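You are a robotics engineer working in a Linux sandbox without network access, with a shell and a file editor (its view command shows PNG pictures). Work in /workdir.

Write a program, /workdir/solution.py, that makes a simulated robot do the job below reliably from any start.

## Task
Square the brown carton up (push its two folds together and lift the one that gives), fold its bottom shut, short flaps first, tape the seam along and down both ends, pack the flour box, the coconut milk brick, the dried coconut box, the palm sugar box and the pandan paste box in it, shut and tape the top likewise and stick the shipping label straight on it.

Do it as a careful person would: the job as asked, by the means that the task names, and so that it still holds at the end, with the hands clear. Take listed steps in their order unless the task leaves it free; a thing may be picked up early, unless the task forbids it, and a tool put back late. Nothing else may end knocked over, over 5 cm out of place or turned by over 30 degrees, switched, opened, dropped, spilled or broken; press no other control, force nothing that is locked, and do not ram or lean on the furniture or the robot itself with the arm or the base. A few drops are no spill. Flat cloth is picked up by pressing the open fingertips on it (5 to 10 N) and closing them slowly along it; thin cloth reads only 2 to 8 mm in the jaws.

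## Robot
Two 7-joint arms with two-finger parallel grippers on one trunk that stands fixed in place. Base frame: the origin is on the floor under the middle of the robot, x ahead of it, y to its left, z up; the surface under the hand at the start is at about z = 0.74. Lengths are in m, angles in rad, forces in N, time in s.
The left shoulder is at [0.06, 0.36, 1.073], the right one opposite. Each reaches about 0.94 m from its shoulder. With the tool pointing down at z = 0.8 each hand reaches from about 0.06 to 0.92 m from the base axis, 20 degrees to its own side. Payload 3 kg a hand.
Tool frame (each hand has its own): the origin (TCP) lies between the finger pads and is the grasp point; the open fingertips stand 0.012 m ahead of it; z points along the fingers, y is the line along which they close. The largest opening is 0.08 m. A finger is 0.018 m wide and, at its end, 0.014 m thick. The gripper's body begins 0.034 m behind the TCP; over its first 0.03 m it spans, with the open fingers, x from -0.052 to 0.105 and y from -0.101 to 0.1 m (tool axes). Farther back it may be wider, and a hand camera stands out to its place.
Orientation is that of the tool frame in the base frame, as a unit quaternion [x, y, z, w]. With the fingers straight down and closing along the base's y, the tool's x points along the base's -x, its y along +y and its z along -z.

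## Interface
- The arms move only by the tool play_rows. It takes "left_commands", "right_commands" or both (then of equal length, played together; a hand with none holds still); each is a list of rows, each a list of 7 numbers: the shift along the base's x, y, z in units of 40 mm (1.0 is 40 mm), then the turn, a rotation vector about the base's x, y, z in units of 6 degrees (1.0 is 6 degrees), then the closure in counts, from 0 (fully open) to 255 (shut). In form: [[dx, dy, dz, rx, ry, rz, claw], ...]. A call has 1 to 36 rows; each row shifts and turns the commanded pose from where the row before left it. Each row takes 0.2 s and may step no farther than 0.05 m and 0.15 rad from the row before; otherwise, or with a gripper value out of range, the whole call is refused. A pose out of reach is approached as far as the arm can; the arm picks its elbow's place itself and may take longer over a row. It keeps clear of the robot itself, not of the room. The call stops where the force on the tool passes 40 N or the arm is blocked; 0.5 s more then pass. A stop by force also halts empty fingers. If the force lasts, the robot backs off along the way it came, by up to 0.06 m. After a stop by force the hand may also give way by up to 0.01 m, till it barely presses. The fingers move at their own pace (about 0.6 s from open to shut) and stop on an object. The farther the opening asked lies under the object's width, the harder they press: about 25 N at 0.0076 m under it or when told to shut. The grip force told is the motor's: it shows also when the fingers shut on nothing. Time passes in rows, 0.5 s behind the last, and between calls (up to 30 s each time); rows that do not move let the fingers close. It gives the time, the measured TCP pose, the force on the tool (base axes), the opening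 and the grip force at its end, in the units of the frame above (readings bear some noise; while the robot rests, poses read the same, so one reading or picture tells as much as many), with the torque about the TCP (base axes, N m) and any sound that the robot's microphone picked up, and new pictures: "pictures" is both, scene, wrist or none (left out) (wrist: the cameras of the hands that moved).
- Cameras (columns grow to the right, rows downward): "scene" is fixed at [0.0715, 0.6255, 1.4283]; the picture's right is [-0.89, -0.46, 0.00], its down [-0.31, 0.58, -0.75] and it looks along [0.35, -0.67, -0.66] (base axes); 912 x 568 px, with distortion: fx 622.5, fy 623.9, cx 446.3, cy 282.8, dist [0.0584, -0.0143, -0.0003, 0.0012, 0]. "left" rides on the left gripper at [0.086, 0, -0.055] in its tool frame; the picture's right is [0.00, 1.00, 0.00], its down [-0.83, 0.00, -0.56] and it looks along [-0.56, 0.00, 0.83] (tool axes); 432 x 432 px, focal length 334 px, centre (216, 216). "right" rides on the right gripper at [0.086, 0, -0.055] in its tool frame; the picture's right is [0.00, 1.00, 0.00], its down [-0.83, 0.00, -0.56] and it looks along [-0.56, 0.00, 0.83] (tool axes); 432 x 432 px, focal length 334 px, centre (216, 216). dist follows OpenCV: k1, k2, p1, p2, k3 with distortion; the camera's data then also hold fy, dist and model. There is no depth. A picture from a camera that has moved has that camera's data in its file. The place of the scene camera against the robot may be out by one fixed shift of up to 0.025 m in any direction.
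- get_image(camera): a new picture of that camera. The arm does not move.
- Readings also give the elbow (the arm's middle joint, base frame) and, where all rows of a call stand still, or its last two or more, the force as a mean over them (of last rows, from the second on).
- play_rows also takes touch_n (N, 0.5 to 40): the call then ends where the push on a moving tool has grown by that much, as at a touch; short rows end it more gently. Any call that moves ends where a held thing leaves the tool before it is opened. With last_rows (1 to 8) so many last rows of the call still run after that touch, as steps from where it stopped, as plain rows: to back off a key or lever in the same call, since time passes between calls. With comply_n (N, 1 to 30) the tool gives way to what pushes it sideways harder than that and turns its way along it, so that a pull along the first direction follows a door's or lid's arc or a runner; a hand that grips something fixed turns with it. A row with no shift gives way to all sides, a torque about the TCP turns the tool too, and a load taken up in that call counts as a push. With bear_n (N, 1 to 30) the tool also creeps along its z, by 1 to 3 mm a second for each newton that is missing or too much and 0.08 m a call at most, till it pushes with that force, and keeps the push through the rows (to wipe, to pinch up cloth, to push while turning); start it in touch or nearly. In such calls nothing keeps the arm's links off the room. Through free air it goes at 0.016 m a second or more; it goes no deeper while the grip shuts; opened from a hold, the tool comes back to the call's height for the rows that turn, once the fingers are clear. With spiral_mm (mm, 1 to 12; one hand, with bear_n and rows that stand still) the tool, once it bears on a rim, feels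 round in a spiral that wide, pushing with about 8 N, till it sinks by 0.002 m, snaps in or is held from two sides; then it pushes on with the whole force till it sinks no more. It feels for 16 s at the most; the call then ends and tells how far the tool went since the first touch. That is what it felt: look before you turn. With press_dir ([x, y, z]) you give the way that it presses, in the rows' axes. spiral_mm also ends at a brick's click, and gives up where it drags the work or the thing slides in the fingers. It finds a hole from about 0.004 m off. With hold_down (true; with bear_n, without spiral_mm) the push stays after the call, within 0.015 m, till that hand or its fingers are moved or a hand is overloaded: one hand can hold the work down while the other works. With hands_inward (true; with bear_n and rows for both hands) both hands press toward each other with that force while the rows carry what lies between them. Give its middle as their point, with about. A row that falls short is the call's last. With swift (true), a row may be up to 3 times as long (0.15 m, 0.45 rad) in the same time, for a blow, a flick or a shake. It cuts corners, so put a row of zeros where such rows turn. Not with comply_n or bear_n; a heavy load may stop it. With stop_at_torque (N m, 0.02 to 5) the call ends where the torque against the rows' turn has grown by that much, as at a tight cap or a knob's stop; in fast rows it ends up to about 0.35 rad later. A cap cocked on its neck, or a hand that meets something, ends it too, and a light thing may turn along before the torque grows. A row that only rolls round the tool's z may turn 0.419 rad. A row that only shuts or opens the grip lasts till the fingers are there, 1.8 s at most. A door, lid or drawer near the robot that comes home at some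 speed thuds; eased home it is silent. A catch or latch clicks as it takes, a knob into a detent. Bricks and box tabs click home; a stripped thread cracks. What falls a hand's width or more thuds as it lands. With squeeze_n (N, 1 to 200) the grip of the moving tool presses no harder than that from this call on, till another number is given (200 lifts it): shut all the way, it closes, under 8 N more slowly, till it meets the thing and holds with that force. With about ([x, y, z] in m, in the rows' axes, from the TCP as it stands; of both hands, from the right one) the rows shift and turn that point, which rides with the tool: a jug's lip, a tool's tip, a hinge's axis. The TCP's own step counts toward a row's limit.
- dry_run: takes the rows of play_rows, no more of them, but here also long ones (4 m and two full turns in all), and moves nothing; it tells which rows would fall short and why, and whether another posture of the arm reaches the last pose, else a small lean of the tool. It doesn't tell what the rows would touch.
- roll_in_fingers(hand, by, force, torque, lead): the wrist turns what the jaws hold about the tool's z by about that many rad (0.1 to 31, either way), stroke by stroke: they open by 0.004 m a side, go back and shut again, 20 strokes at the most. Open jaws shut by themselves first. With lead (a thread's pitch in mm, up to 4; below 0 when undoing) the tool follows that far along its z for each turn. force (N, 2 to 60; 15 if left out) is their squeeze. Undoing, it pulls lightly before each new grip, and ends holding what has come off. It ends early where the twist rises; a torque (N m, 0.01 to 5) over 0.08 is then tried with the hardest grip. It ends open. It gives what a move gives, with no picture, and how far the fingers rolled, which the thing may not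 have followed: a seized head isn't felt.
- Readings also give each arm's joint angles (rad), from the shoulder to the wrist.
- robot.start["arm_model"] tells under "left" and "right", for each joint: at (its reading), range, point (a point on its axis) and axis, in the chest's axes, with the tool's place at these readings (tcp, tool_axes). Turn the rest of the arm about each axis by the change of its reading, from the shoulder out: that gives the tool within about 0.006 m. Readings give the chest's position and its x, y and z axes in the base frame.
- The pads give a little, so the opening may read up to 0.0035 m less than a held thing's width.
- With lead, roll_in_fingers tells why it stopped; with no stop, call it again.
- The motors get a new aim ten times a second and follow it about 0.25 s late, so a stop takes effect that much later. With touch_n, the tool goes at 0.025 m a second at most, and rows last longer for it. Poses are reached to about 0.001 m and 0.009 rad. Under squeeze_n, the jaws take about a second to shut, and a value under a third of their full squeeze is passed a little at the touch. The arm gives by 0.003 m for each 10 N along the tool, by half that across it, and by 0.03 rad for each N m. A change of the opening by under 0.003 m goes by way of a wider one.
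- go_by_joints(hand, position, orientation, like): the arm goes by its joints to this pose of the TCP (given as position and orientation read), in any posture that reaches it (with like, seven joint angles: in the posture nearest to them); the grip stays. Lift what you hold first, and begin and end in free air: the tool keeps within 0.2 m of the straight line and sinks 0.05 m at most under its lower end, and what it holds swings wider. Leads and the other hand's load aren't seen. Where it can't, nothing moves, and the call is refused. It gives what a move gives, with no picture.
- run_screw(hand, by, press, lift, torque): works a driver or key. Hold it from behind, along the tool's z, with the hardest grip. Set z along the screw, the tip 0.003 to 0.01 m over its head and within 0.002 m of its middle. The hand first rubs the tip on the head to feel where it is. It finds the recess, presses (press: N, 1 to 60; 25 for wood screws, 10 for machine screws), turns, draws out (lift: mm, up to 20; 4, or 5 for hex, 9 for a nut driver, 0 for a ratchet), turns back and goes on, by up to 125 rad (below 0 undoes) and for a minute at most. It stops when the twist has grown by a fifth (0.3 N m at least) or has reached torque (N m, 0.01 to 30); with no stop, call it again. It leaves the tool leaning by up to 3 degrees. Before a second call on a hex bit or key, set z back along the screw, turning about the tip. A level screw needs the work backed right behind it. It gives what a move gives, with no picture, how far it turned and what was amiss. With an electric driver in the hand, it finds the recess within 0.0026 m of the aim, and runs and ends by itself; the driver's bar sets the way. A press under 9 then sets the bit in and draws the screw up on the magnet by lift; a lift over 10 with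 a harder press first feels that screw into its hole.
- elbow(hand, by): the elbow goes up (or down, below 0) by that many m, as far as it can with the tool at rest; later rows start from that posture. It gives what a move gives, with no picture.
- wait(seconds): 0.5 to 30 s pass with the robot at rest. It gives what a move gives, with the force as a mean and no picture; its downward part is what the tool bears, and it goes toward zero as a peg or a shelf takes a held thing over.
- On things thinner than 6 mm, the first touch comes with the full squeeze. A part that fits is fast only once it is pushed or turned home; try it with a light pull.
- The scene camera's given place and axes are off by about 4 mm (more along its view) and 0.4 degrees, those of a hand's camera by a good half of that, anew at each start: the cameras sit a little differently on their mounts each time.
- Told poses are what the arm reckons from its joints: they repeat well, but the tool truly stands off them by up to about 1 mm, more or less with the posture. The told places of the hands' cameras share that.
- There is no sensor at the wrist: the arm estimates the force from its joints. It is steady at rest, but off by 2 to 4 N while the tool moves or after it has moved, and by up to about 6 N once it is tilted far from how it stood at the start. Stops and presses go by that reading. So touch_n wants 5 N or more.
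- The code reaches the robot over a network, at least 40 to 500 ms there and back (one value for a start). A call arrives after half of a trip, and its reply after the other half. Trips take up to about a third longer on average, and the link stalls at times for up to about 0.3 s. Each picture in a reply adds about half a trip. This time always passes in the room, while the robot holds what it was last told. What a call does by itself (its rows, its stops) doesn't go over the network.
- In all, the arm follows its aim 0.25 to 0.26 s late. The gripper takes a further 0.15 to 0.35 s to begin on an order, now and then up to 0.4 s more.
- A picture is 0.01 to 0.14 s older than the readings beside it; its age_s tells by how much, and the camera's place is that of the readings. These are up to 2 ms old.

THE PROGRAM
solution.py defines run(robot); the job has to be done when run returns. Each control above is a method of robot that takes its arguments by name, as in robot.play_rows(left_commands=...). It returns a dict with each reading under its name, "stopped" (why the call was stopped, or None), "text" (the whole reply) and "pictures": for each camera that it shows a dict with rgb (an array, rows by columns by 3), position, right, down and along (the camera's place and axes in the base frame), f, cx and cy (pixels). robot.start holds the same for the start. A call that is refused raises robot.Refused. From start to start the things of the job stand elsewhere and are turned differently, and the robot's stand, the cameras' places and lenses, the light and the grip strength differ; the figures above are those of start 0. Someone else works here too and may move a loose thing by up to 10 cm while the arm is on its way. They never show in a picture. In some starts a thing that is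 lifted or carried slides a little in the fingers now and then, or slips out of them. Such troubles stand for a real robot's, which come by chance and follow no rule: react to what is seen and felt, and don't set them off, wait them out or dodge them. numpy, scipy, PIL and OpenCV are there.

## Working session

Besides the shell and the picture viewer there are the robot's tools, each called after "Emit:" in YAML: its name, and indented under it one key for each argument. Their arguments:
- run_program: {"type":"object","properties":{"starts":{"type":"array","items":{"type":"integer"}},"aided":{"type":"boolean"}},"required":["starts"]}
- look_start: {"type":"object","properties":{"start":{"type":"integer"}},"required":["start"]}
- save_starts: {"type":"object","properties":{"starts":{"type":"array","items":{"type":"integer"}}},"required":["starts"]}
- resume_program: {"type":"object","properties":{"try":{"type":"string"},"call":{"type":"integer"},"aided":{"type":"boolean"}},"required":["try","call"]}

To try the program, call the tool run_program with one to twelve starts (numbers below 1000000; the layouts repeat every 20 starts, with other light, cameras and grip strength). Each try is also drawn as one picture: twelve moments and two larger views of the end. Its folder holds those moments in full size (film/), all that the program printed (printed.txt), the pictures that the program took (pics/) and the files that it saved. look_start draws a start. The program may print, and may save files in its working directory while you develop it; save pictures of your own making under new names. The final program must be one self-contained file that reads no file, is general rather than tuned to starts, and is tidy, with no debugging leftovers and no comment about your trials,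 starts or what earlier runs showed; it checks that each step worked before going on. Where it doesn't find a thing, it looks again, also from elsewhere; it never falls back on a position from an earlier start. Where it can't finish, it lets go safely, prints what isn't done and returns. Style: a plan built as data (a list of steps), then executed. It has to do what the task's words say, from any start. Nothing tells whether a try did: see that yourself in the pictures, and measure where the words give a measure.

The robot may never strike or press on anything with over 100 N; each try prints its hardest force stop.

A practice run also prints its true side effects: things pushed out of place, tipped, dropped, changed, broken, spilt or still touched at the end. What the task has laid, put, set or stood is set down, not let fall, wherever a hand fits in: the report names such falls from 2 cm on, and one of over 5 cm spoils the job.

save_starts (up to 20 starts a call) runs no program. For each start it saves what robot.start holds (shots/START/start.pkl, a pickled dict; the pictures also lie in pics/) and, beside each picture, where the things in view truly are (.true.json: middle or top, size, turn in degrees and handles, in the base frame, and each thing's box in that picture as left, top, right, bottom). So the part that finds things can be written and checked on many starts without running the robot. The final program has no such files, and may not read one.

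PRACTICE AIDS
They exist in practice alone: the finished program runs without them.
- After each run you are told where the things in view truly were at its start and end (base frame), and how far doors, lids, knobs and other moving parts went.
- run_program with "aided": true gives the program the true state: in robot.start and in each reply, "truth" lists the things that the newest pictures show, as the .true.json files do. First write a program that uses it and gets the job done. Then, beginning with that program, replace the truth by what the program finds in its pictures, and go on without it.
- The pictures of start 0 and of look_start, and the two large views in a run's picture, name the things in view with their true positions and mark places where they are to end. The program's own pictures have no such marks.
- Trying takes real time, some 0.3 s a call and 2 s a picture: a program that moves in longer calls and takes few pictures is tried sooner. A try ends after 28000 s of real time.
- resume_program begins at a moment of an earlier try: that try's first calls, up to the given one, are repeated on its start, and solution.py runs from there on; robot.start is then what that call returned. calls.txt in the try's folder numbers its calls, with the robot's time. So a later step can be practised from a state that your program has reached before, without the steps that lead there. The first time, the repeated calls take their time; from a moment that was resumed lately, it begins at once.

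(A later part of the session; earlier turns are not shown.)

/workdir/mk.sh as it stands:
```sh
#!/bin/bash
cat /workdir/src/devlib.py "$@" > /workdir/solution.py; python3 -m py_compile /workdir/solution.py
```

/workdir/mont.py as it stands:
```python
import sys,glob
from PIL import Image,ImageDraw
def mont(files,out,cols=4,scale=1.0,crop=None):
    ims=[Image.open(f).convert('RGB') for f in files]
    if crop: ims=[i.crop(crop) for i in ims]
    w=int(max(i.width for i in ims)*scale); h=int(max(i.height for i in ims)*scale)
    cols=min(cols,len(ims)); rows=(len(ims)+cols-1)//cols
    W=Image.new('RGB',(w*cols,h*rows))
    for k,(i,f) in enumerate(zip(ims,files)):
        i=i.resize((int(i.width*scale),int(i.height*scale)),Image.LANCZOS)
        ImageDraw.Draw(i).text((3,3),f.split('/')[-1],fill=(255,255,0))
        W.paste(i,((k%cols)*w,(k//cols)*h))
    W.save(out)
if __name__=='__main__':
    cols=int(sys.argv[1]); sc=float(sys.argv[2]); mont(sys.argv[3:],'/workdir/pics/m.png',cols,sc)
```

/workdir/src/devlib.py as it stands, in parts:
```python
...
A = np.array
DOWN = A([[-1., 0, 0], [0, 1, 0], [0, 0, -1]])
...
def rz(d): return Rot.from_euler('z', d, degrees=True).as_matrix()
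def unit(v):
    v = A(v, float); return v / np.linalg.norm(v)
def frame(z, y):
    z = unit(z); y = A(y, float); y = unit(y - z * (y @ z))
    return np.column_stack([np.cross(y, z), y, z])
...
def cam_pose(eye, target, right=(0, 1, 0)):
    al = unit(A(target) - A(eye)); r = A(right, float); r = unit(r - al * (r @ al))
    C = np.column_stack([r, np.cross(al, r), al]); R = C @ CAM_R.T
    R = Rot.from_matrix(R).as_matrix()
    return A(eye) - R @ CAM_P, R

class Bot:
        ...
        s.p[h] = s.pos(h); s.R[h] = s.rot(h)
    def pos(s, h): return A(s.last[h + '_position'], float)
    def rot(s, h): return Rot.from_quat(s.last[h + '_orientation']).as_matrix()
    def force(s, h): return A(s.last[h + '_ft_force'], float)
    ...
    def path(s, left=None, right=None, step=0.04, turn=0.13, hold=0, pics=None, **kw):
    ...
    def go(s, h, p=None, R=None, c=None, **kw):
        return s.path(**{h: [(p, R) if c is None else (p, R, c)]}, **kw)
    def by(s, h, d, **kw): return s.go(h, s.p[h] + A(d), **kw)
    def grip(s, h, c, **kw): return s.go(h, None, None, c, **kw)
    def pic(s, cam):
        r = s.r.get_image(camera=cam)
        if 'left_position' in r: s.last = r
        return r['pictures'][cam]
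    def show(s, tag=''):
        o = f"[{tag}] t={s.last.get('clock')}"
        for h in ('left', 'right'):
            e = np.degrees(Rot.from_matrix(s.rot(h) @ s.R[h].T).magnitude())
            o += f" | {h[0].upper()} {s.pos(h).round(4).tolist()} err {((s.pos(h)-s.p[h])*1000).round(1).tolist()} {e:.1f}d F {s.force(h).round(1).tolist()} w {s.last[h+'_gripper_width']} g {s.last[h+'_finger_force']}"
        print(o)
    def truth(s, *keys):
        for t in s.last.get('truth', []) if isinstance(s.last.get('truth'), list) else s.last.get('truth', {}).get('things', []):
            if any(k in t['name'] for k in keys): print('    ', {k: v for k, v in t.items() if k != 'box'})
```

View /workdir/pics/m.png

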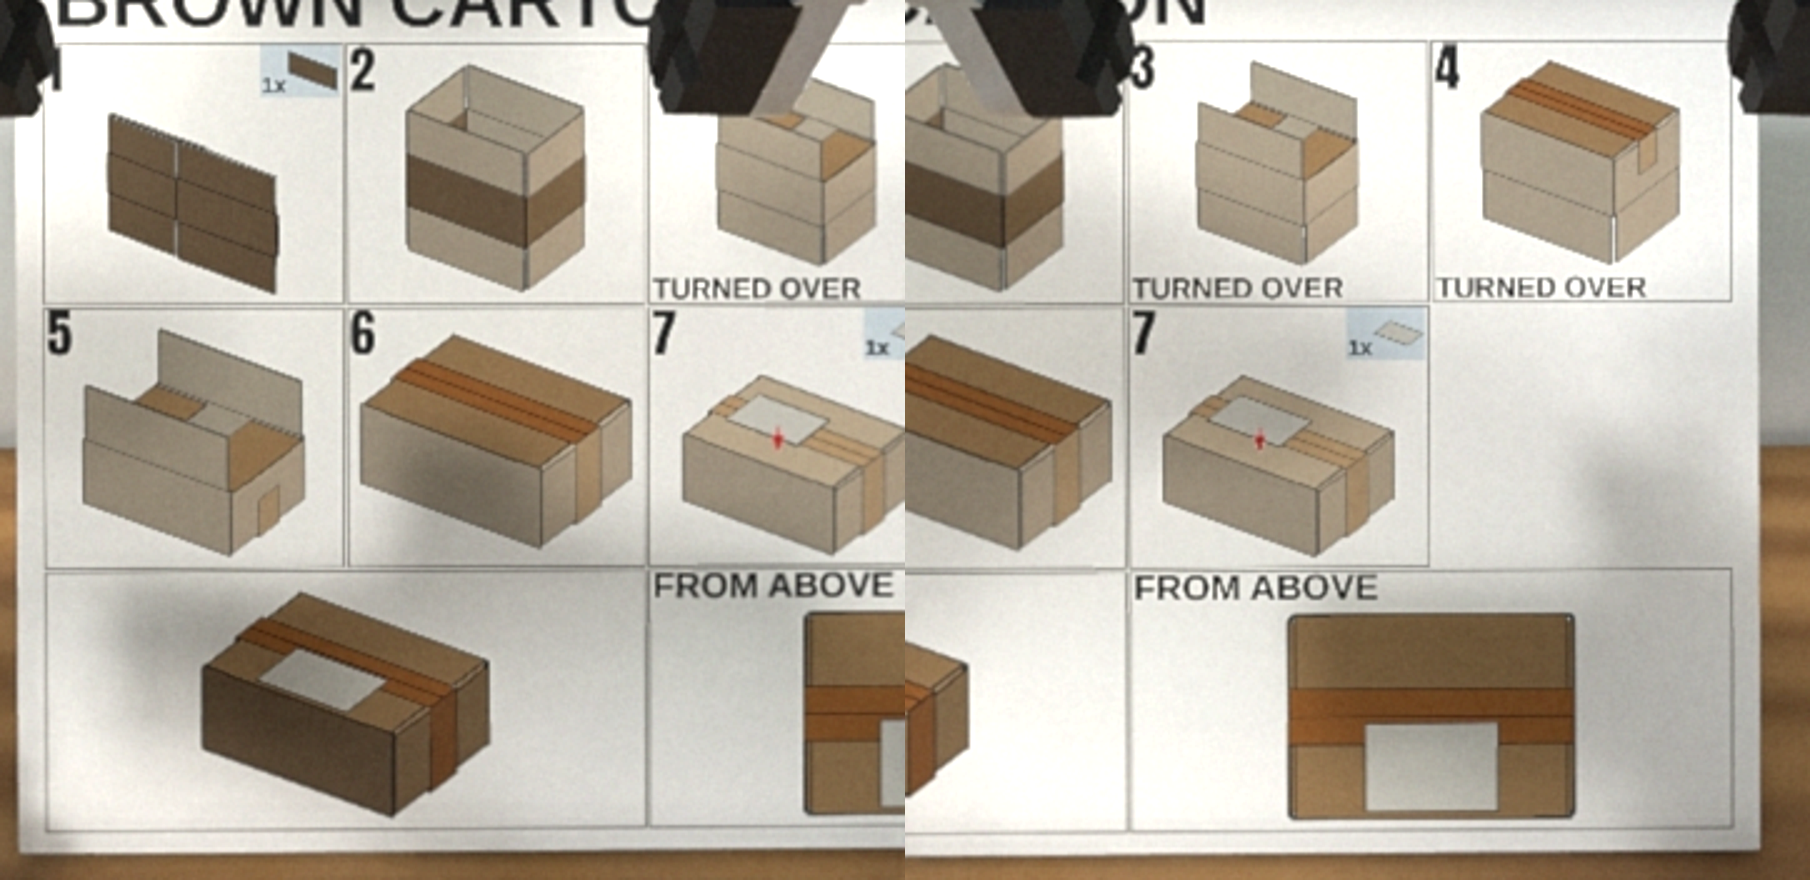

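View /workdir/runs/002_start0/film.png

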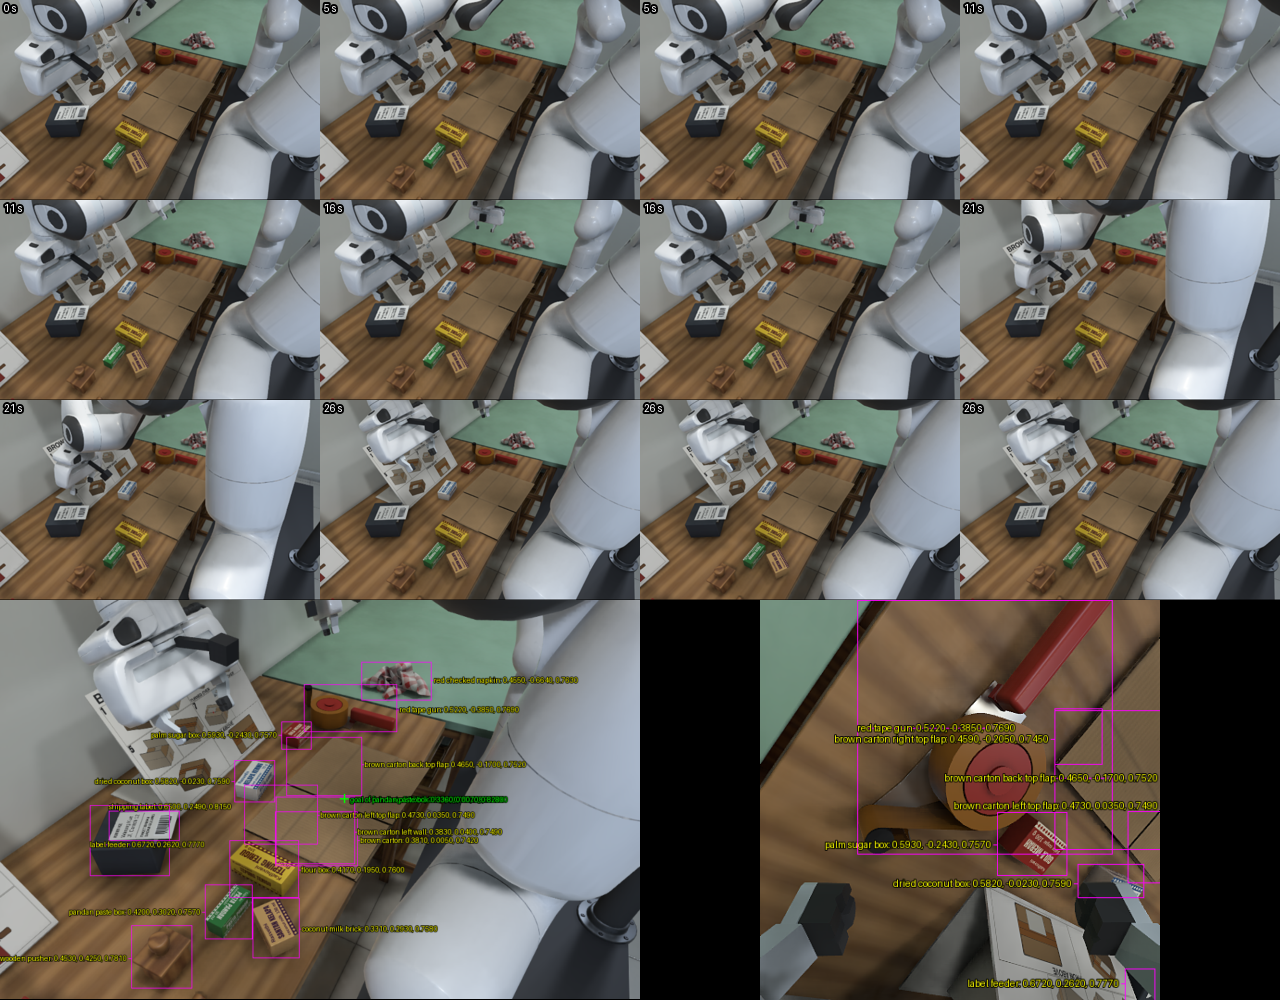

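```bash
cd /workdir; cat > exp/e2.py <<'E'
def T(robot_or_last, name):
    return [t for t in robot_or_last['truth'] if t['name']==name][0]
def run(robot):
    b = Bot(robot)
    def look(h, eye, tgt, right=(0,1,0)):
        p, R = cam_pose(eye, tgt, right)
        r = b.go(h, p, R, pics='wrist'); b.show('look')
        return r
    g = T(robot.start, 'red tape gun'); hp = A(g['handles'][0]); yaw = g['yaw']
    b.go('right', [0.42,-0.35,1.0], DOWN)
    look('left', [0.38,0.3,1.25], [0.8,0.3,1.15])
    look('left', [0.38,0.2,1.1], [0.8,0.2,1.1])
    r = robot.dry_run(left_commands=[[0,0,-5,0,0,0,0],[20,0,0,0,0,0,0]]); print(r['text']); print(list(r))
    b.go('left', [0.45,0.3,1.05], DOWN)
    R = rz(yaw) @ DOWN
    p = hp + rz(yaw) @ A([0.02,0,0])
    b.go('right', p + [0,0,0.12], R, pics='wrist')
    b.go('right', p, R, step=0.02, pics='wrist'); b.show('at')
    b.grip('right', 255, pics='wrist'); b.show('grip')
    b.by('right', [0,0,0.15], step=0.02, hold=3, pics='both'); b.show('lift'); b.truth('gun'); print(b.last['right_moment'])
    b.go('right', [0.35,-0.2,0.95], DOWN, hold=3, pics='both'); b.show('mid'); b.truth('gun')
    b.go('right', [0.40,-0.15,0.93], rz(60)@DOWN, hold=3, pics='both'); b.show('mid'); b.truth('gun')
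    c = A([0.40,-0.15,0.93]) + rz(60) @ A([0.2,0.0,0])
    look('left', c + [-0.03,0.03,0.2], c, (0,1,0))
    look('left', c + [-0.0,0.03,0.15], c+[0.0,0.0,0], (0,1,0))
    look('left', c + [-0.03,0.10,0.15], c, (-0.5,1,0))
    look('left', c + [-0.03,0.14,0.10], c, (-1,0.5,0))
    look('left', c + [-0.0,0.16,0.04], c, (-1,0.0,0))
    b.pic('scene')
E
./mk.sh exp/e2.py
```

```text
(no output)
```

Emit:
run_program:
  starts: [3]
  aided: true

```text
start 3: the program ran to its end; ended at 32 s after 17 calls; force stops 0; side effects: kit gun is still touched; picture: runs/003_start3/film.png
truly, at the start (base frame, m): brown carton middle [0.433, -0.05, 0.742], turned -90.0 degrees; flour box middle [0.314, 0.239, 0.76], turned -96.0 degrees; brown carton inside top [0.388, -0.05, 0.828], turned -90.0 degrees; coconut milk brick middle [0.622, 0.135, 0.758], turned 12.0 degrees; dried coconut box middle [0.621, -0.005, 0.759], turned -92.0 degrees; palm sugar box middle [0.613, -0.292, 0.757], turned 107.0 degrees; pandan paste box middle [0.458, 0.262, 0.757], turned -138.0 degrees; shipping label middle [0.553, 0.24, 0.815], turned -90.0 degrees; carton leaflet middle [0.782, -0.135, 0.873], turned -90.0 degrees; brown carton back top flap middle [0.527, -0.22, 0.752], turned to 0.0 degrees (shut 90.0, open 0.0); label feeder middle [0.579, 0.24, 0.777], turned -90.0 degrees; brown carton back wall middle [0.433, -0.22, 0.752], turned to 178.0 degrees (shut 90.0, open 0.0); brown carton front top flap middle [0.527, -0.05, 0.742], turned to 0.0 degrees (shut 90.0, open 0.0); wooden pusher middle [0.453, 0.375, 0.781], turned -90.0 degrees; brown carton left top flap middle [0.523, -0.015, 0.749], turned to 0.0 degrees (shut 90.0, open 0.0); red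 tape gun middle [0.462, -0.476, 0.769], turned 10.0 degrees
truly, at the end (base frame, m): brown carton middle [0.433, -0.05, 0.742], turned -90.0 degrees; flour box middle [0.314, 0.239, 0.76], turned -96.0 degrees; brown carton inside top [0.388, -0.05, 0.828], turned -90.0 degrees; coconut milk brick middle [0.622, 0.135, 0.758], turned 12.0 degrees; dried coconut box middle [0.621, -0.005, 0.759], turned -92.0 degrees; palm sugar box middle [0.613, -0.292, 0.757], turned 107.0 degrees; pandan paste box middle [0.458, 0.262, 0.757], turned -138.0 degrees; shipping label middle [0.553, 0.24, 0.815], turned -90.0 degrees; red tape gun middle [0.422, -0.078, 0.93], turned 60.0 degrees; brown carton back wall middle [0.433, -0.22, 0.752], turned to 178.0 degrees (shut 90.0, open 0.0); brown carton back bottom flap middle [0.339, -0.22, 0.752], turned to 0.0 degrees (shut 90.0, open 0.0); label feeder middle [0.579, 0.24, 0.777], turned -90.0 degrees; brown carton left top flap middle [0.523, -0.015, 0.749], turned to 0.0 degrees (shut 90.0, open 0.0); brown carton front bottom flap middle [0.339, -0.05, 0.742], turned to 0.0 degrees (shut 90.0, open 0.0); brown carton left wall middle [0.433, -0.015, 0.749], turned to 2.0 degrees (shut 90.0, open 0.0); brown carton back top flap middle [0.527, -0.22, 0.752], turned to 0.0 degrees (shut 90.0, open 0.0)
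truly, parts that move: brown carton back top flap turns from 90 (shut) to 0 (open) degrees: 0 at the start, 0 to 0 on the way, 0 at the end; brown carton back wall turns from 90 (shut) to 0 (open) degrees: 178 at the start, 178 to 178 on the way, 178 at the end; brown carton front top flap turns from 90 (shut) to 0 (open) degrees: 0 at the start, 0 to 0 on the way, 0 at the end; brown carton left top flap turns from 90 (shut) to 0 (open) degrees: 0 at the start, 0 to 0 on the way, 0 at the end; brown carton back bottom flap turns from 90 (shut) to 0 (open) degrees: 0 at the start, 0 to 0 on the way, 0 at the end; brown carton front bottom flap turns from 90 (shut) to 0 (open) degrees: 0 at the start, 0 to 0 on the way, 0 at the end; brown carton left wall turns from 90 (shut) to 0 (open) degrees: 2 at the start, 2 to 2 on the way, 2 at the end; brown carton left bottom flap turns from 90 (shut) to 0 (open) degrees: 0 at the start, 0 to 0 on the way, 0 at the end
493, 0.2995, 1.0503] err [-0.7, -0.5, 0.3] 0.3d F [-0.3, -0.4, 1.3] w 0.08 g 0.0 | R [0.392, -0.506, 0.769] err [-0.7, -0.5, 0.0] 0.3d F [0.9, 0.3, 1.0] w 0.0219 g 33.0
[lift] t=15.4 | L [0.4494, 0.2995, 1.0502] err [-0.6, -0.5, 0.2] 0.3d F [-0.5, 0.0, 0.3] w 0.08 g 0.0 | R [0.3913, -0.506, 0.9199] err [-1.4, -0.5, 0.9] 0.1d F [1.7, 0.4, -6.0] w 0.0219 g 32.9
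     {'name': 'red tape gun', 'centre': [0.461, -0.476, 0.92], 'size': [0.307, 0.125, 0.058], 'yaw': 10.0, 'tilt': 0, 'foot_top_z': [0.891, 0.949], 'handles': [[0.372, -0.509, 0.92]]}
[-0.32, 0.68, -0.12]
[mid] t=18.2 | L [0.4494, 0.2998, 1.0502] err [-0.6, -0.2, 0.2] 0.3d F [0.3, 0.7, -0.1] w 0.08 g 0.0 | R [0.3491, -0.2004, 0.9503] err [-0.9, -0.4, 0.3] 0.1d F [1.2, 0.3, -4.0] w 0.0219 g 32.8
     {'name': 'red tape gun', 'centre': [0.424, -0.183, 0.95], 'size': [0.307, 0.125, 0.058], 'yaw': 0.0, 'tilt': 0, 'foot_top_z': [0.92, 0.98], 'handles': [[0.33, -0.2, 0.95]]}
[mid] t=21.2 | L [0.4494, 0.2996, 1.0502] err [-0.6, -0.4, 0.2] 0.3d F [0.0, 0.2, 0.1] w 0.08 g 0.0 | R [0.4002, -0.1501, 0.9312] err [0.2, -0.1, 1.2] 0.4d F [0.2, 0.7, -4.7] w 0.0219 g 32.7
     {'name': 'red tape gun', 'centre': [0.423, -0.077, 0.931], 'size': [0.307, 0.125, 0.058], 'yaw': 60.0, 'tilt': 0, 'foot_top_z': [0.901, 0.96], 'handles': [[0.39, -0.167, 0.931]]}
[look] t=23.2 | L [0.5226, 0.0393, 1.0451] err [-1.1, -0.1, 0.8] 0.2d F [-0.5, 0.8, -0.5] w 0.08 g 0.1 | R [0.4, -0.15, 0.9313] err [0.0, 0.0, 1.3] 0.4d F [0.9, 1.8, -4.3] w 0.0219 g 33.2
STOPPED stopped in row 2 (left hand): the arm was blocked; the commanded pose is now the measured one
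[look] t=25.1 | L [0.5198, 0.041, 1.0215] err [0.0, 0.0, 0.0] 0.0d F [0.3, -0.9, 0.3] w 0.08 g 0.0 | R [0.4001, -0.151, 0.9306] err [0.1, -1.0, 0.6] 0.4d F [0.6, 0.8, -4.7] w 0.0219 g 32.4
[look] t=26.9 | L [0.5214, 0.0897, 0.9987] err [0.2, -0.1, 0.4] 0.2d F [0.8, -1.4, -1.2] w 0.08 g 0.2 | R [0.4001, -0.1511, 0.9306] err [0.1, -1.1, 0.6] 0.4d F [0.4, -0.2, -3.1] w 0.0219 g 33.0
[look] t=29.1 | L [0.498, 0.1124, 0.9461] err [-0.1, 0.3, -0.1] 0.2d F [1.6, -2.3, -0.9] w 0.08 g 0.0 | R [0.4001, -0.1511, 0.9306] err [0.1, -1.1, 0.6] 0.4d F [2.2, -0.2, -4.4] w 0.0219 g 33.0
STOPPED stopped in row 5 (left hand): the arm was blocked (hand on something outside); the commanded pose is now the measured one
[look] t=31.6 | L [0.5006, 0.1068, 0.926] err [0.0, 0.0, 0.0] 0.0d F [1.9, -2.2, -2.9] w 0.08 g 0.1 | R [0.4002, -0.151, 0.9306] err [0.2, -1.0, 0.6] 0.4d F [2.5, 1.6, -4.4] w 0.0219 g 33.0
```

```bash
cd /workdir; sed -n 1,22p runs/003_start3/printed.txt | cut -c1-400; ls runs/003_start3/pics/*.png | xargs -n1 basename | tr '\n' ' '; python3 mont.py 4 1 $(ls runs/003_start3/pics/*_left.png | grep -v 000_) $(ls runs/003_start3/pics/*_right.png | grep -v 000_ | sed -n '1p;2p;4p;5p;6p')
```

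```text
[look] t=3.9 | L [0.4804, 0.2998, 1.2678] err [-0.2, -0.2, 0.2] 0.2d F [1.6, -0.5, -0.6] w 0.08 g 0.0 | R [0.4197, -0.3501, 0.9996] err [-0.3, -0.1, -0.4] 0.1d F [1.6, 1.2, 0.2] w 0.08 g 0.0
[look] t=5.5 | L [0.4732, 0.2003, 1.1407] err [-0.6, 0.3, 0.3] 0.2d F [2.8, 0.1, 1.6] w 0.08 g 0.0 | R [0.4194, -0.35, 1.0] err [-0.6, 0.0, 0.0] 0.2d F [1.5, -0.1, 0.4] w 0.08 g 0.0
left hand would fall short: row 2 (row 2: the arm is stretched; short by 0.296 m and 0.0 rad; no clear posture reaches the last pose from here)
['stopped', 'text', 'left hand would fall short', 'truth', 'pictures']
[at] t=11.0 | L [0.4491, 0.2997, 1.0503] err [-0.9, -0.3, 0.3] 0.3d F [-0.2, -0.6, 1.0] w 0.08 g 0.1 | R [0.3925, -0.5062, 0.7693] err [-0.2, -0.7, 0.3] 0.2d F [0.6, -0.3, 1.0] w 0.08 g 0.1
[grip] t=12.6 | L [0.4493, 0.2995, 1.0503] err [-0.7, -0.5, 0.3] 0.3d F [-0.3, -0.4, 1.3] w 0.08 g 0.0 | R [0.392, -0.506, 0.769] err [-0.7, -0.5, 0.0] 0.3d F [0.9, 0.3, 1.0] w 0.0219 g 33.0
[lift] t=15.4 | L [0.4494, 0.2995, 1.0502] err [-0.6, -0.5, 0.2] 0.3d F [-0.5, 0.0, 0.3] w 0.08 g 0.0 | R [0.3913, -0.506, 0.9199] err [-1.4, -0.5, 0.9] 0.1d F [1.7, 0.4, -6.0] w 0.0219 g 32.9
     {'name': 'red tape gun', 'centre': [0.461, -0.476, 0.92], 'size': [0.307, 0.125, 0.058], 'yaw': 10.0, 'tilt': 0, 'foot_top_z': [0.891, 0.949], 'handles': [[0.372, -0.509, 0.92]]}
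[-0.32, 0.68, -0.12]
[mid] t=18.2 | L [0.4494, 0.2998, 1.0502] err [-0.6, -0.2, 0.2] 0.3d F [0.3, 0.7, -0.1] w 0.08 g 0.0 | R [0.3491, -0.2004, 0.9503] err [-0.9, -0.4, 0.3] 0.1d F [1.2, 0.3, -4.0] w 0.0219 g 32.8
     {'name': 'red tape gun', 'centre': [0.424, -0.183, 0.95], 'size': [0.307, 0.125, 0.058], 'yaw': 0.0, 'tilt': 0, 'foot_top_z': [0.92, 0.98], 'handles': [[0.33, -0.2, 0.95]]}
[mid] t=21.2 | L [0.4494, 0.2996, 1.0502] err [-0.6, -0.4, 0.2] 0.3d F [0.0, 0.2, 0.1] w 0.08 g 0.0 | R [0.4002, -0.1501, 0.9312] err [0.2, -0.1, 1.2] 0.4d F [0.2, 0.7, -4.7] w 0.0219 g 32.7
     {'name': 'red tape gun', 'centre': [0.423, -0.077, 0.931], 'size': [0.307, 0.125, 0.058], 'yaw': 60.0, 'tilt': 0, 'foot_top_z': [0.901, 0.96], 'handles': [[0.39, -0.167, 0.931]]}
[look] t=23.2 | L [0.5226, 0.0393, 1.0451] err [-1.1, -0.1, 0.8] 0.2d F [-0.5, 0.8, -0.5] w 0.08 g 0.1 | R [0.4, -0.15, 0.9313] err [0.0, 0.0, 1.3] 0.4d F [0.9, 1.8, -4.3] w 0.0219 g 33.2
STOPPED stopped in row 2 (left hand): the arm was blocked; the commanded pose is now the measured one
[look] t=25.1 | L [0.5198, 0.041, 1.0215] err [0.0, 0.0, 0.0] 0.0d F [0.3, -0.9, 0.3] w 0.08 g 0.0 | R [0.4001, -0.151, 0.9306] err [0.1, -1.0, 0.6] 0.4d F [0.6, 0.8, -4.7] w 0.0219 g 32.4
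[look] t=26.9 | L [0.5214, 0.0897, 0.9987] err [0.2, -0.1, 0.4] 0.2d F [0.8, -1.4, -1.2] w 0.08 g 0.2 | R [0.4001, -0.1511, 0.9306] err [0.1, -1.1, 0.6] 0.4d F [0.4, -0.2, -3.1] w 0.0219 g 33.0
[look] t=29.1 | L [0.498, 0.1124, 0.9461] err [-0.1, 0.3, -0.1] 0.2d F [1.6, -2.3, -0.9] w 0.08 g 0.0 | R [0.4001, -0.1511, 0.9306] err [0.1, -1.1, 0.6] 0.4d F [2.2, -0.2, -4.4] w 0.0219 g 33.0
STOPPED stopped in row 5 (left hand): the arm was blocked (hand on something outside); the commanded pose is now the measured one
[look] t=31.6 | L [0.5006, 0.1068, 0.926] err [0.0, 0.0, 0.0] 0.0d F [1.9, -2.2, -2.9] w 0.08 g 0.1 | R [0.4002, -0.151, 0.9306] err [0.2, -1.0, 0.6] 0.4d F [2.5, 1.6, -4.4] w 0.0219 g 33.0
000_left.png 000_right.png 000_scene.png 002_left.png 003_left.png 007_right.png 008_right.png 010_right.png 011_right.png 011_scene.png 012_right.png 012_scene.png 013_right.png 013_scene.png 014_left.png 015_left.png 016_left.png 018_left.png 019_left.png 020_scene.png 
```

View /workdir/pics/m.png

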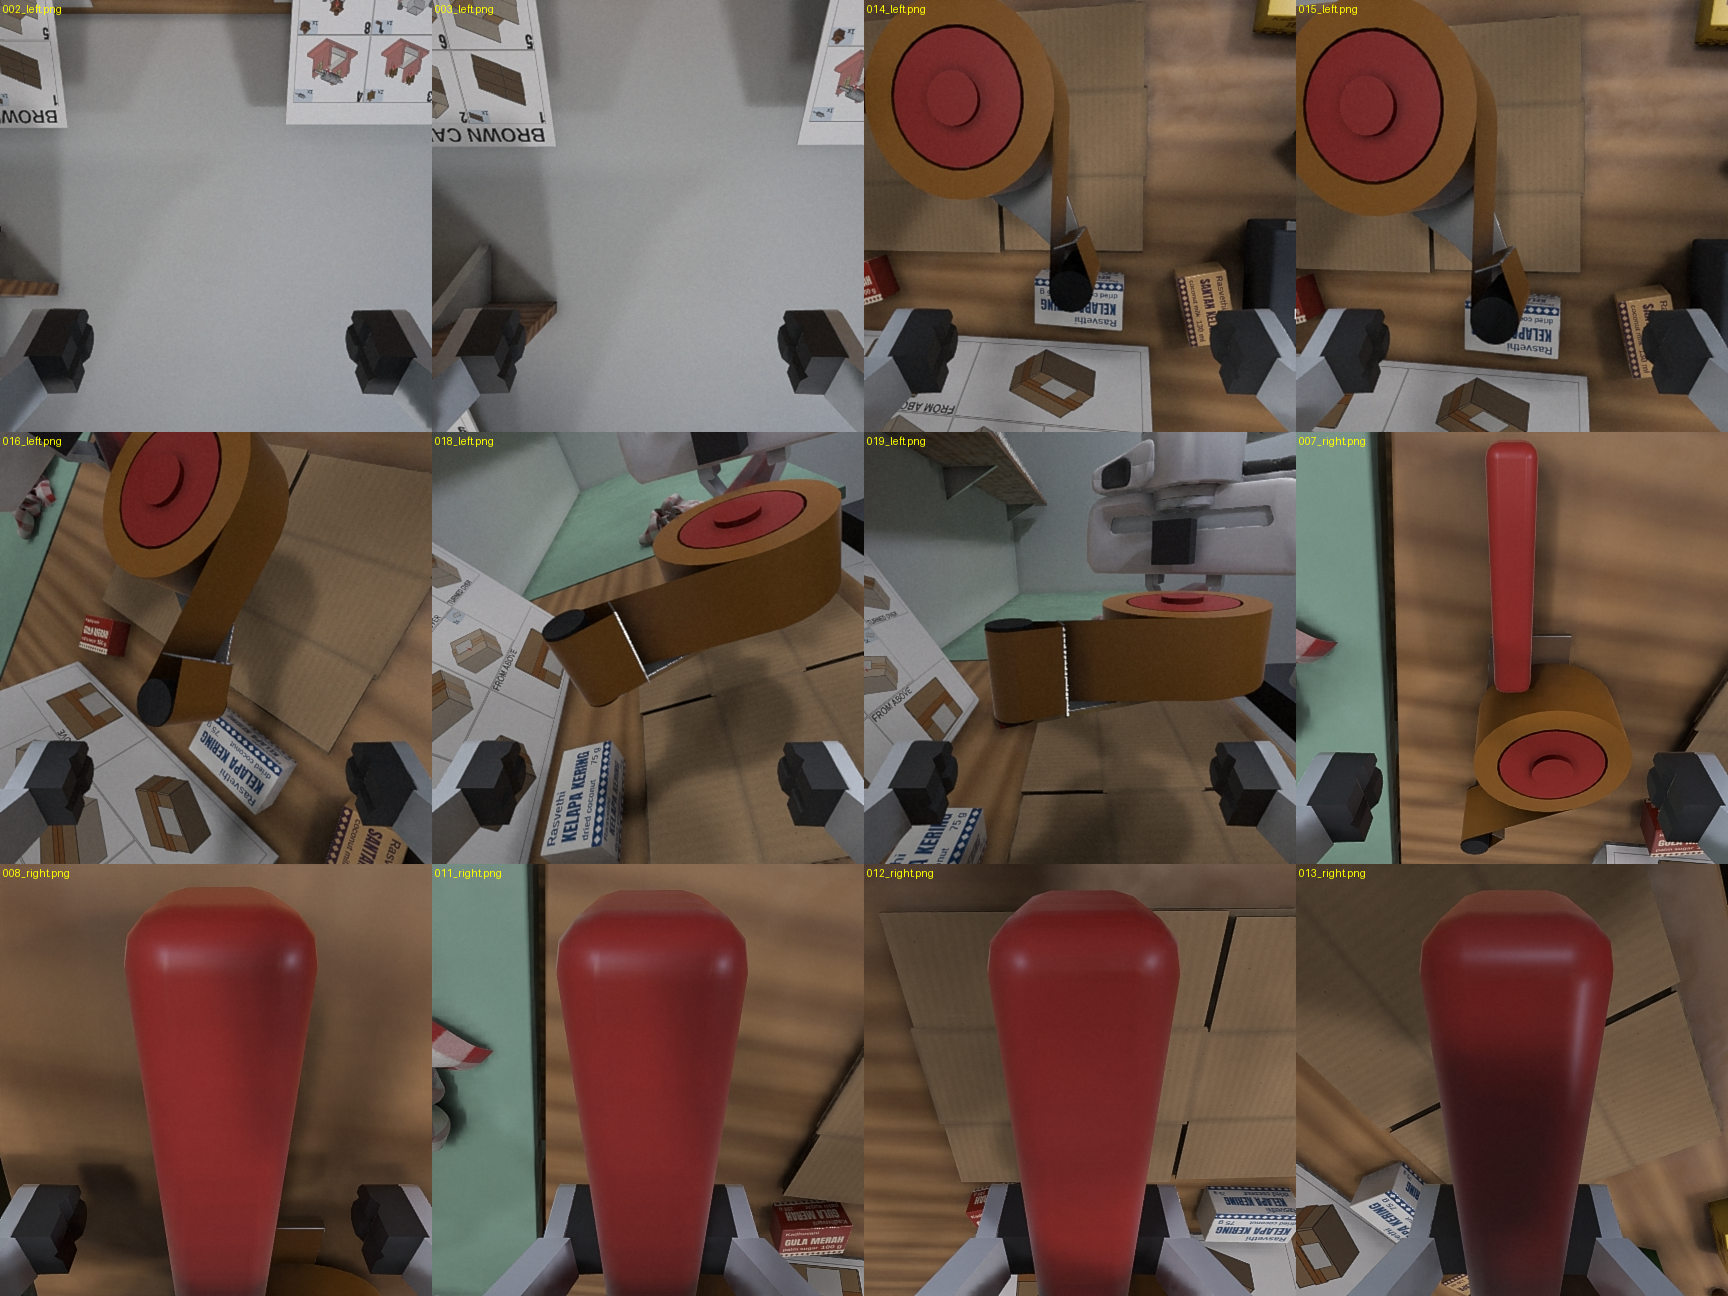

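```bash
cd /workdir; cat > tools.py <<'E'
import json, numpy as np, cv2
from scipy.spatial.transform import Rotation as Rot
A=np.array
def load(png):
    c=json.load(open(png[:-4]+'.json')); c={k:(A(v,float) if isinstance(v,list) else v) for k,v in c.items()}
    c['rgb']=cv2.imread(png)[:,:,::-1].copy(); return c
def proj(c,P):
    d=A(P,float)-c['position']; x=d@c['right']; y=d@c['down']; z=d@c['along']
    z=np.where(z>1e-3,z,np.nan); x=x/z; y=y/z
    if 'dist' in c:
        k1,k2,p1,p2,k3=c['dist']; r2=x*x+y*y; s=1+k1*r2+k2*r2*r2+k3*r2**3
        x,y=x*s+2*p1*x*y+p2*(r2+2*x*x), y*s+p1*(r2+2*y*y)+2*p2*x*y
    return np.stack([c['cx']+c['f']*x, c['cy']+c.get('fy',c['f'])*y],-1)
def ray(c,uv):
    u=(uv[0]-c['cx'])/c['f']; v=(uv[1]-c['cy'])/c.get('fy',c['f'])
    if 'dist' in c:
        u,v=cv2.undistortPoints(A([[[u,v]]]),np.eye(3),c['dist'])[0,0]
    d=c['along']+u*c['right']+v*c['down']; return d/np.linalg.norm(d)
def onz(c,uv,z):
    d=ray(c,uv); return c['position']+d*(z-c['position'][2])/d[2]
def tri(obs):
    M=np.zeros((3,3)); b=np.zeros(3)
    for c,uv in obs:
        d=ray(c,uv); Q=np.eye(3)-np.outer(d,d); M+=Q; b+=Q@c['position']
    return np.linalg.solve(M,b)
def rect(c,o,ex,ey,xr,yr,res=0.0005,grid=0.01,gain=1.3):
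    xs=np.arange(xr[0],xr[1],res); ys=np.arange(yr[1],yr[0],-res)
    P=A(o)+xs[None,:,None]*A(ex)+ys[:,None,None]*A(ey)
    uv=np.nan_to_num(proj(c,P)-0.5,nan=-10).astype(np.float32)
    im=cv2.remap(c['rgb'],uv[...,0],uv[...,1],cv2.INTER_CUBIC); im=np.clip(im*gain,0,255).astype(np.uint8)
    if grid:
        ov=im.copy()
        for x in np.arange(np.ceil(xr[0]/grid),xr[1]/grid)*grid:
            u=int(round((x-xr[0])/res)); cv2.line(ov,(u,0),(u,im.shape[0]),(0,255,255),1); cv2.putText(im,f'{x*1000:.0f}',(u+1,10),0,0.33,(255,255,0),1)
        for y in np.arange(np.ceil(yr[0]/grid),yr[1]/grid)*grid:
            v=int(round((yr[1]-y)/res)); cv2.line(ov,(0,v),(im.shape[1],v),(0,255,255),1); cv2.putText(im,f'{y*1000:.0f}',(1,v-1),0,0.33,(255,255,0),1)
        im=cv2.addWeighted(im,0.8,ov,0.2,0)
    return im
def save(im,name='m'): cv2.imwrite(f'/workdir/pics/{name}.png',im[:,:,::-1])
def rz(d): return Rot.from_euler('z',d,degrees=True).as_matrix()
E
python3 - <<'E'
from tools import *
R=rz(60); o=A([0.39,-0.167,0.931])
c=load('runs/003_start3/pics/015_left.png'); c2=load('runs/003_start3/pics/016_left.png')
a=rect(c,o+[0,0,0.025],R[:,0],R[:,1],(0.17,0.27),(-0.05,0.04),0.00015,gain=2)
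b=rect(c2,o+[0,0,0.025],R[:,0],R[:,1],(0.17,0.27),(-0.05,0.04),0.00015,gain=2)
c3=load('runs/002_start0/pics/008_right.png'); R0=rz(-2)
d=rect(c3,[0.428,-0.4,0.769+0.02],R0[:,0],R0[:,1],(-0.08,0.27),(-0.05,0.1),0.000262,grid=0.02,gain=1.6)
top=np.hstack([a,b]); w=min(top.shape[1],d.shape[1])
save(np.vstack([top[:,:w],d[:,:w]]))
E
```

```text
(no output)
```

View /workdir/pics/m.png

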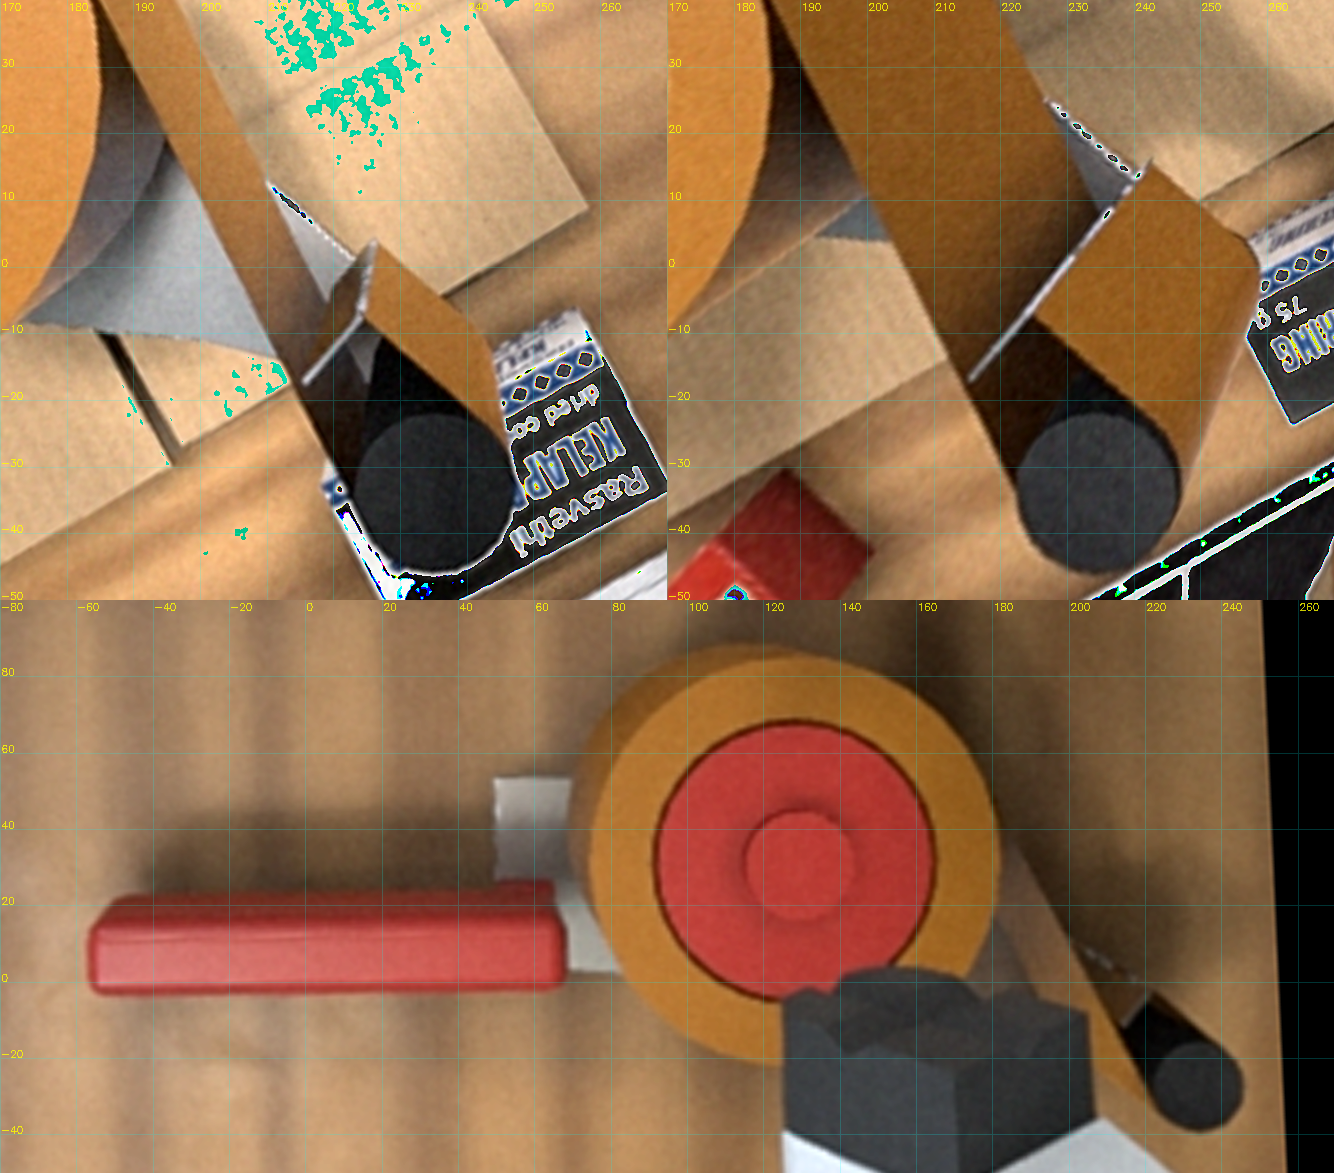

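```bash
cd /workdir; sed -i 's/np.clip(im\*gain,0,255)/np.clip(im.astype(float)*gain,0,255)/' tools.py
cat >> src/devlib.py <<'E'
    def T(s, name):
        l = [t for t in s.last['truth'] if t['name'] == name]
        return l[0] if l else None
    def carton(s, tag=''):
        o = f'   {tag} '
        for t in s.last.get('truth', []):
            if t['name'] == 'brown carton': o += f"C{t['centre']} yaw {t['yaw']} tilt {t['tilt']} z{t['foot_top_z']} "
        for t in sorted(s.last.get('truth', []), key=lambda t: t['name']):
            if 'carton' in t['name'] and 'now' in t: o += f" {t['name'][13:].replace(' flap','').replace('bottom','bot')}={t['now']}"
        print(o)
def Rax(ax, deg): return Rot.from_rotvec(unit(ax) * np.radians(deg)).as_matrix()
UP = A([0, 0, 1.])
E
cat > exp/a1.py <<'E'
def run(robot):
    b = Bot(robot)
    t = b.T('brown carton'); c = A(t['centre']); c[2] = 0.74; yaw = t['yaw']
    u = rz(yaw) @ A([1,0,0]); v = np.cross(UP, u)
    P = lambda s, z, w=0: c + u*s + UP*z + v*w
    tl = 35
    zl = u*np.sin(np.radians(tl)) - UP*np.cos(np.radians(tl))
    RL = frame(zl, -v); RR = frame(-UP, v)
    print(RL[:,0], RR[:,0])
    tipL = P(-0.12-0.010, 0.008); pL = tipL - zl*0.012
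    pR = P(0.29+0.009+0.012, 0.014)
    b.path(left=[(pL+UP*0.12, RL, 110)], right=[(pR+UP*0.12, RR, 110)], pics='both'); b.show('over')
    print(b.last['left_joint angles'], b.last['right_joint angles'])
    b.path(left=[(pL, RL)], right=[(pR, RR)], step=0.02, hold=3, pics='both'); b.show('down'); b.carton()
    for k in range(8):
        b.by('right', -u*0.003, hold=3); b.show('push'); b.carton()
        if b.force('right')@u > 6: break
    p0 = b.p['right'].copy()
    def arc(a): return p0 + u*0.17*(np.cos(np.radians(a))-np.cos(np.radians(2))) + UP*0.17*(np.sin(np.radians(a))-np.sin(np.radians(2)))
    a0 = 2
    for a in (6, 12, 20, 30, 40, 50, 60):
        b.path(right=[(arc(x), RR) for x in np.linspace(a0, a, 5)[1:]], hold=3, pics='both' if a in (12, 30, 60) else None); b.show(a); b.carton(); a0 = a
    b.path(right=[(arc(x)+u*0.01, RR) for x in np.linspace(60, 30, 8)[1:]], hold=3); b.show(a); b.carton()
    b.by('right', u*0.03+UP*0.03, hold=3, pics='both'); b.carton()
    b.last = robot.wait(seconds=5); b.carton()
E
./mk.sh exp/a1.py
```

```text
(no output)
```

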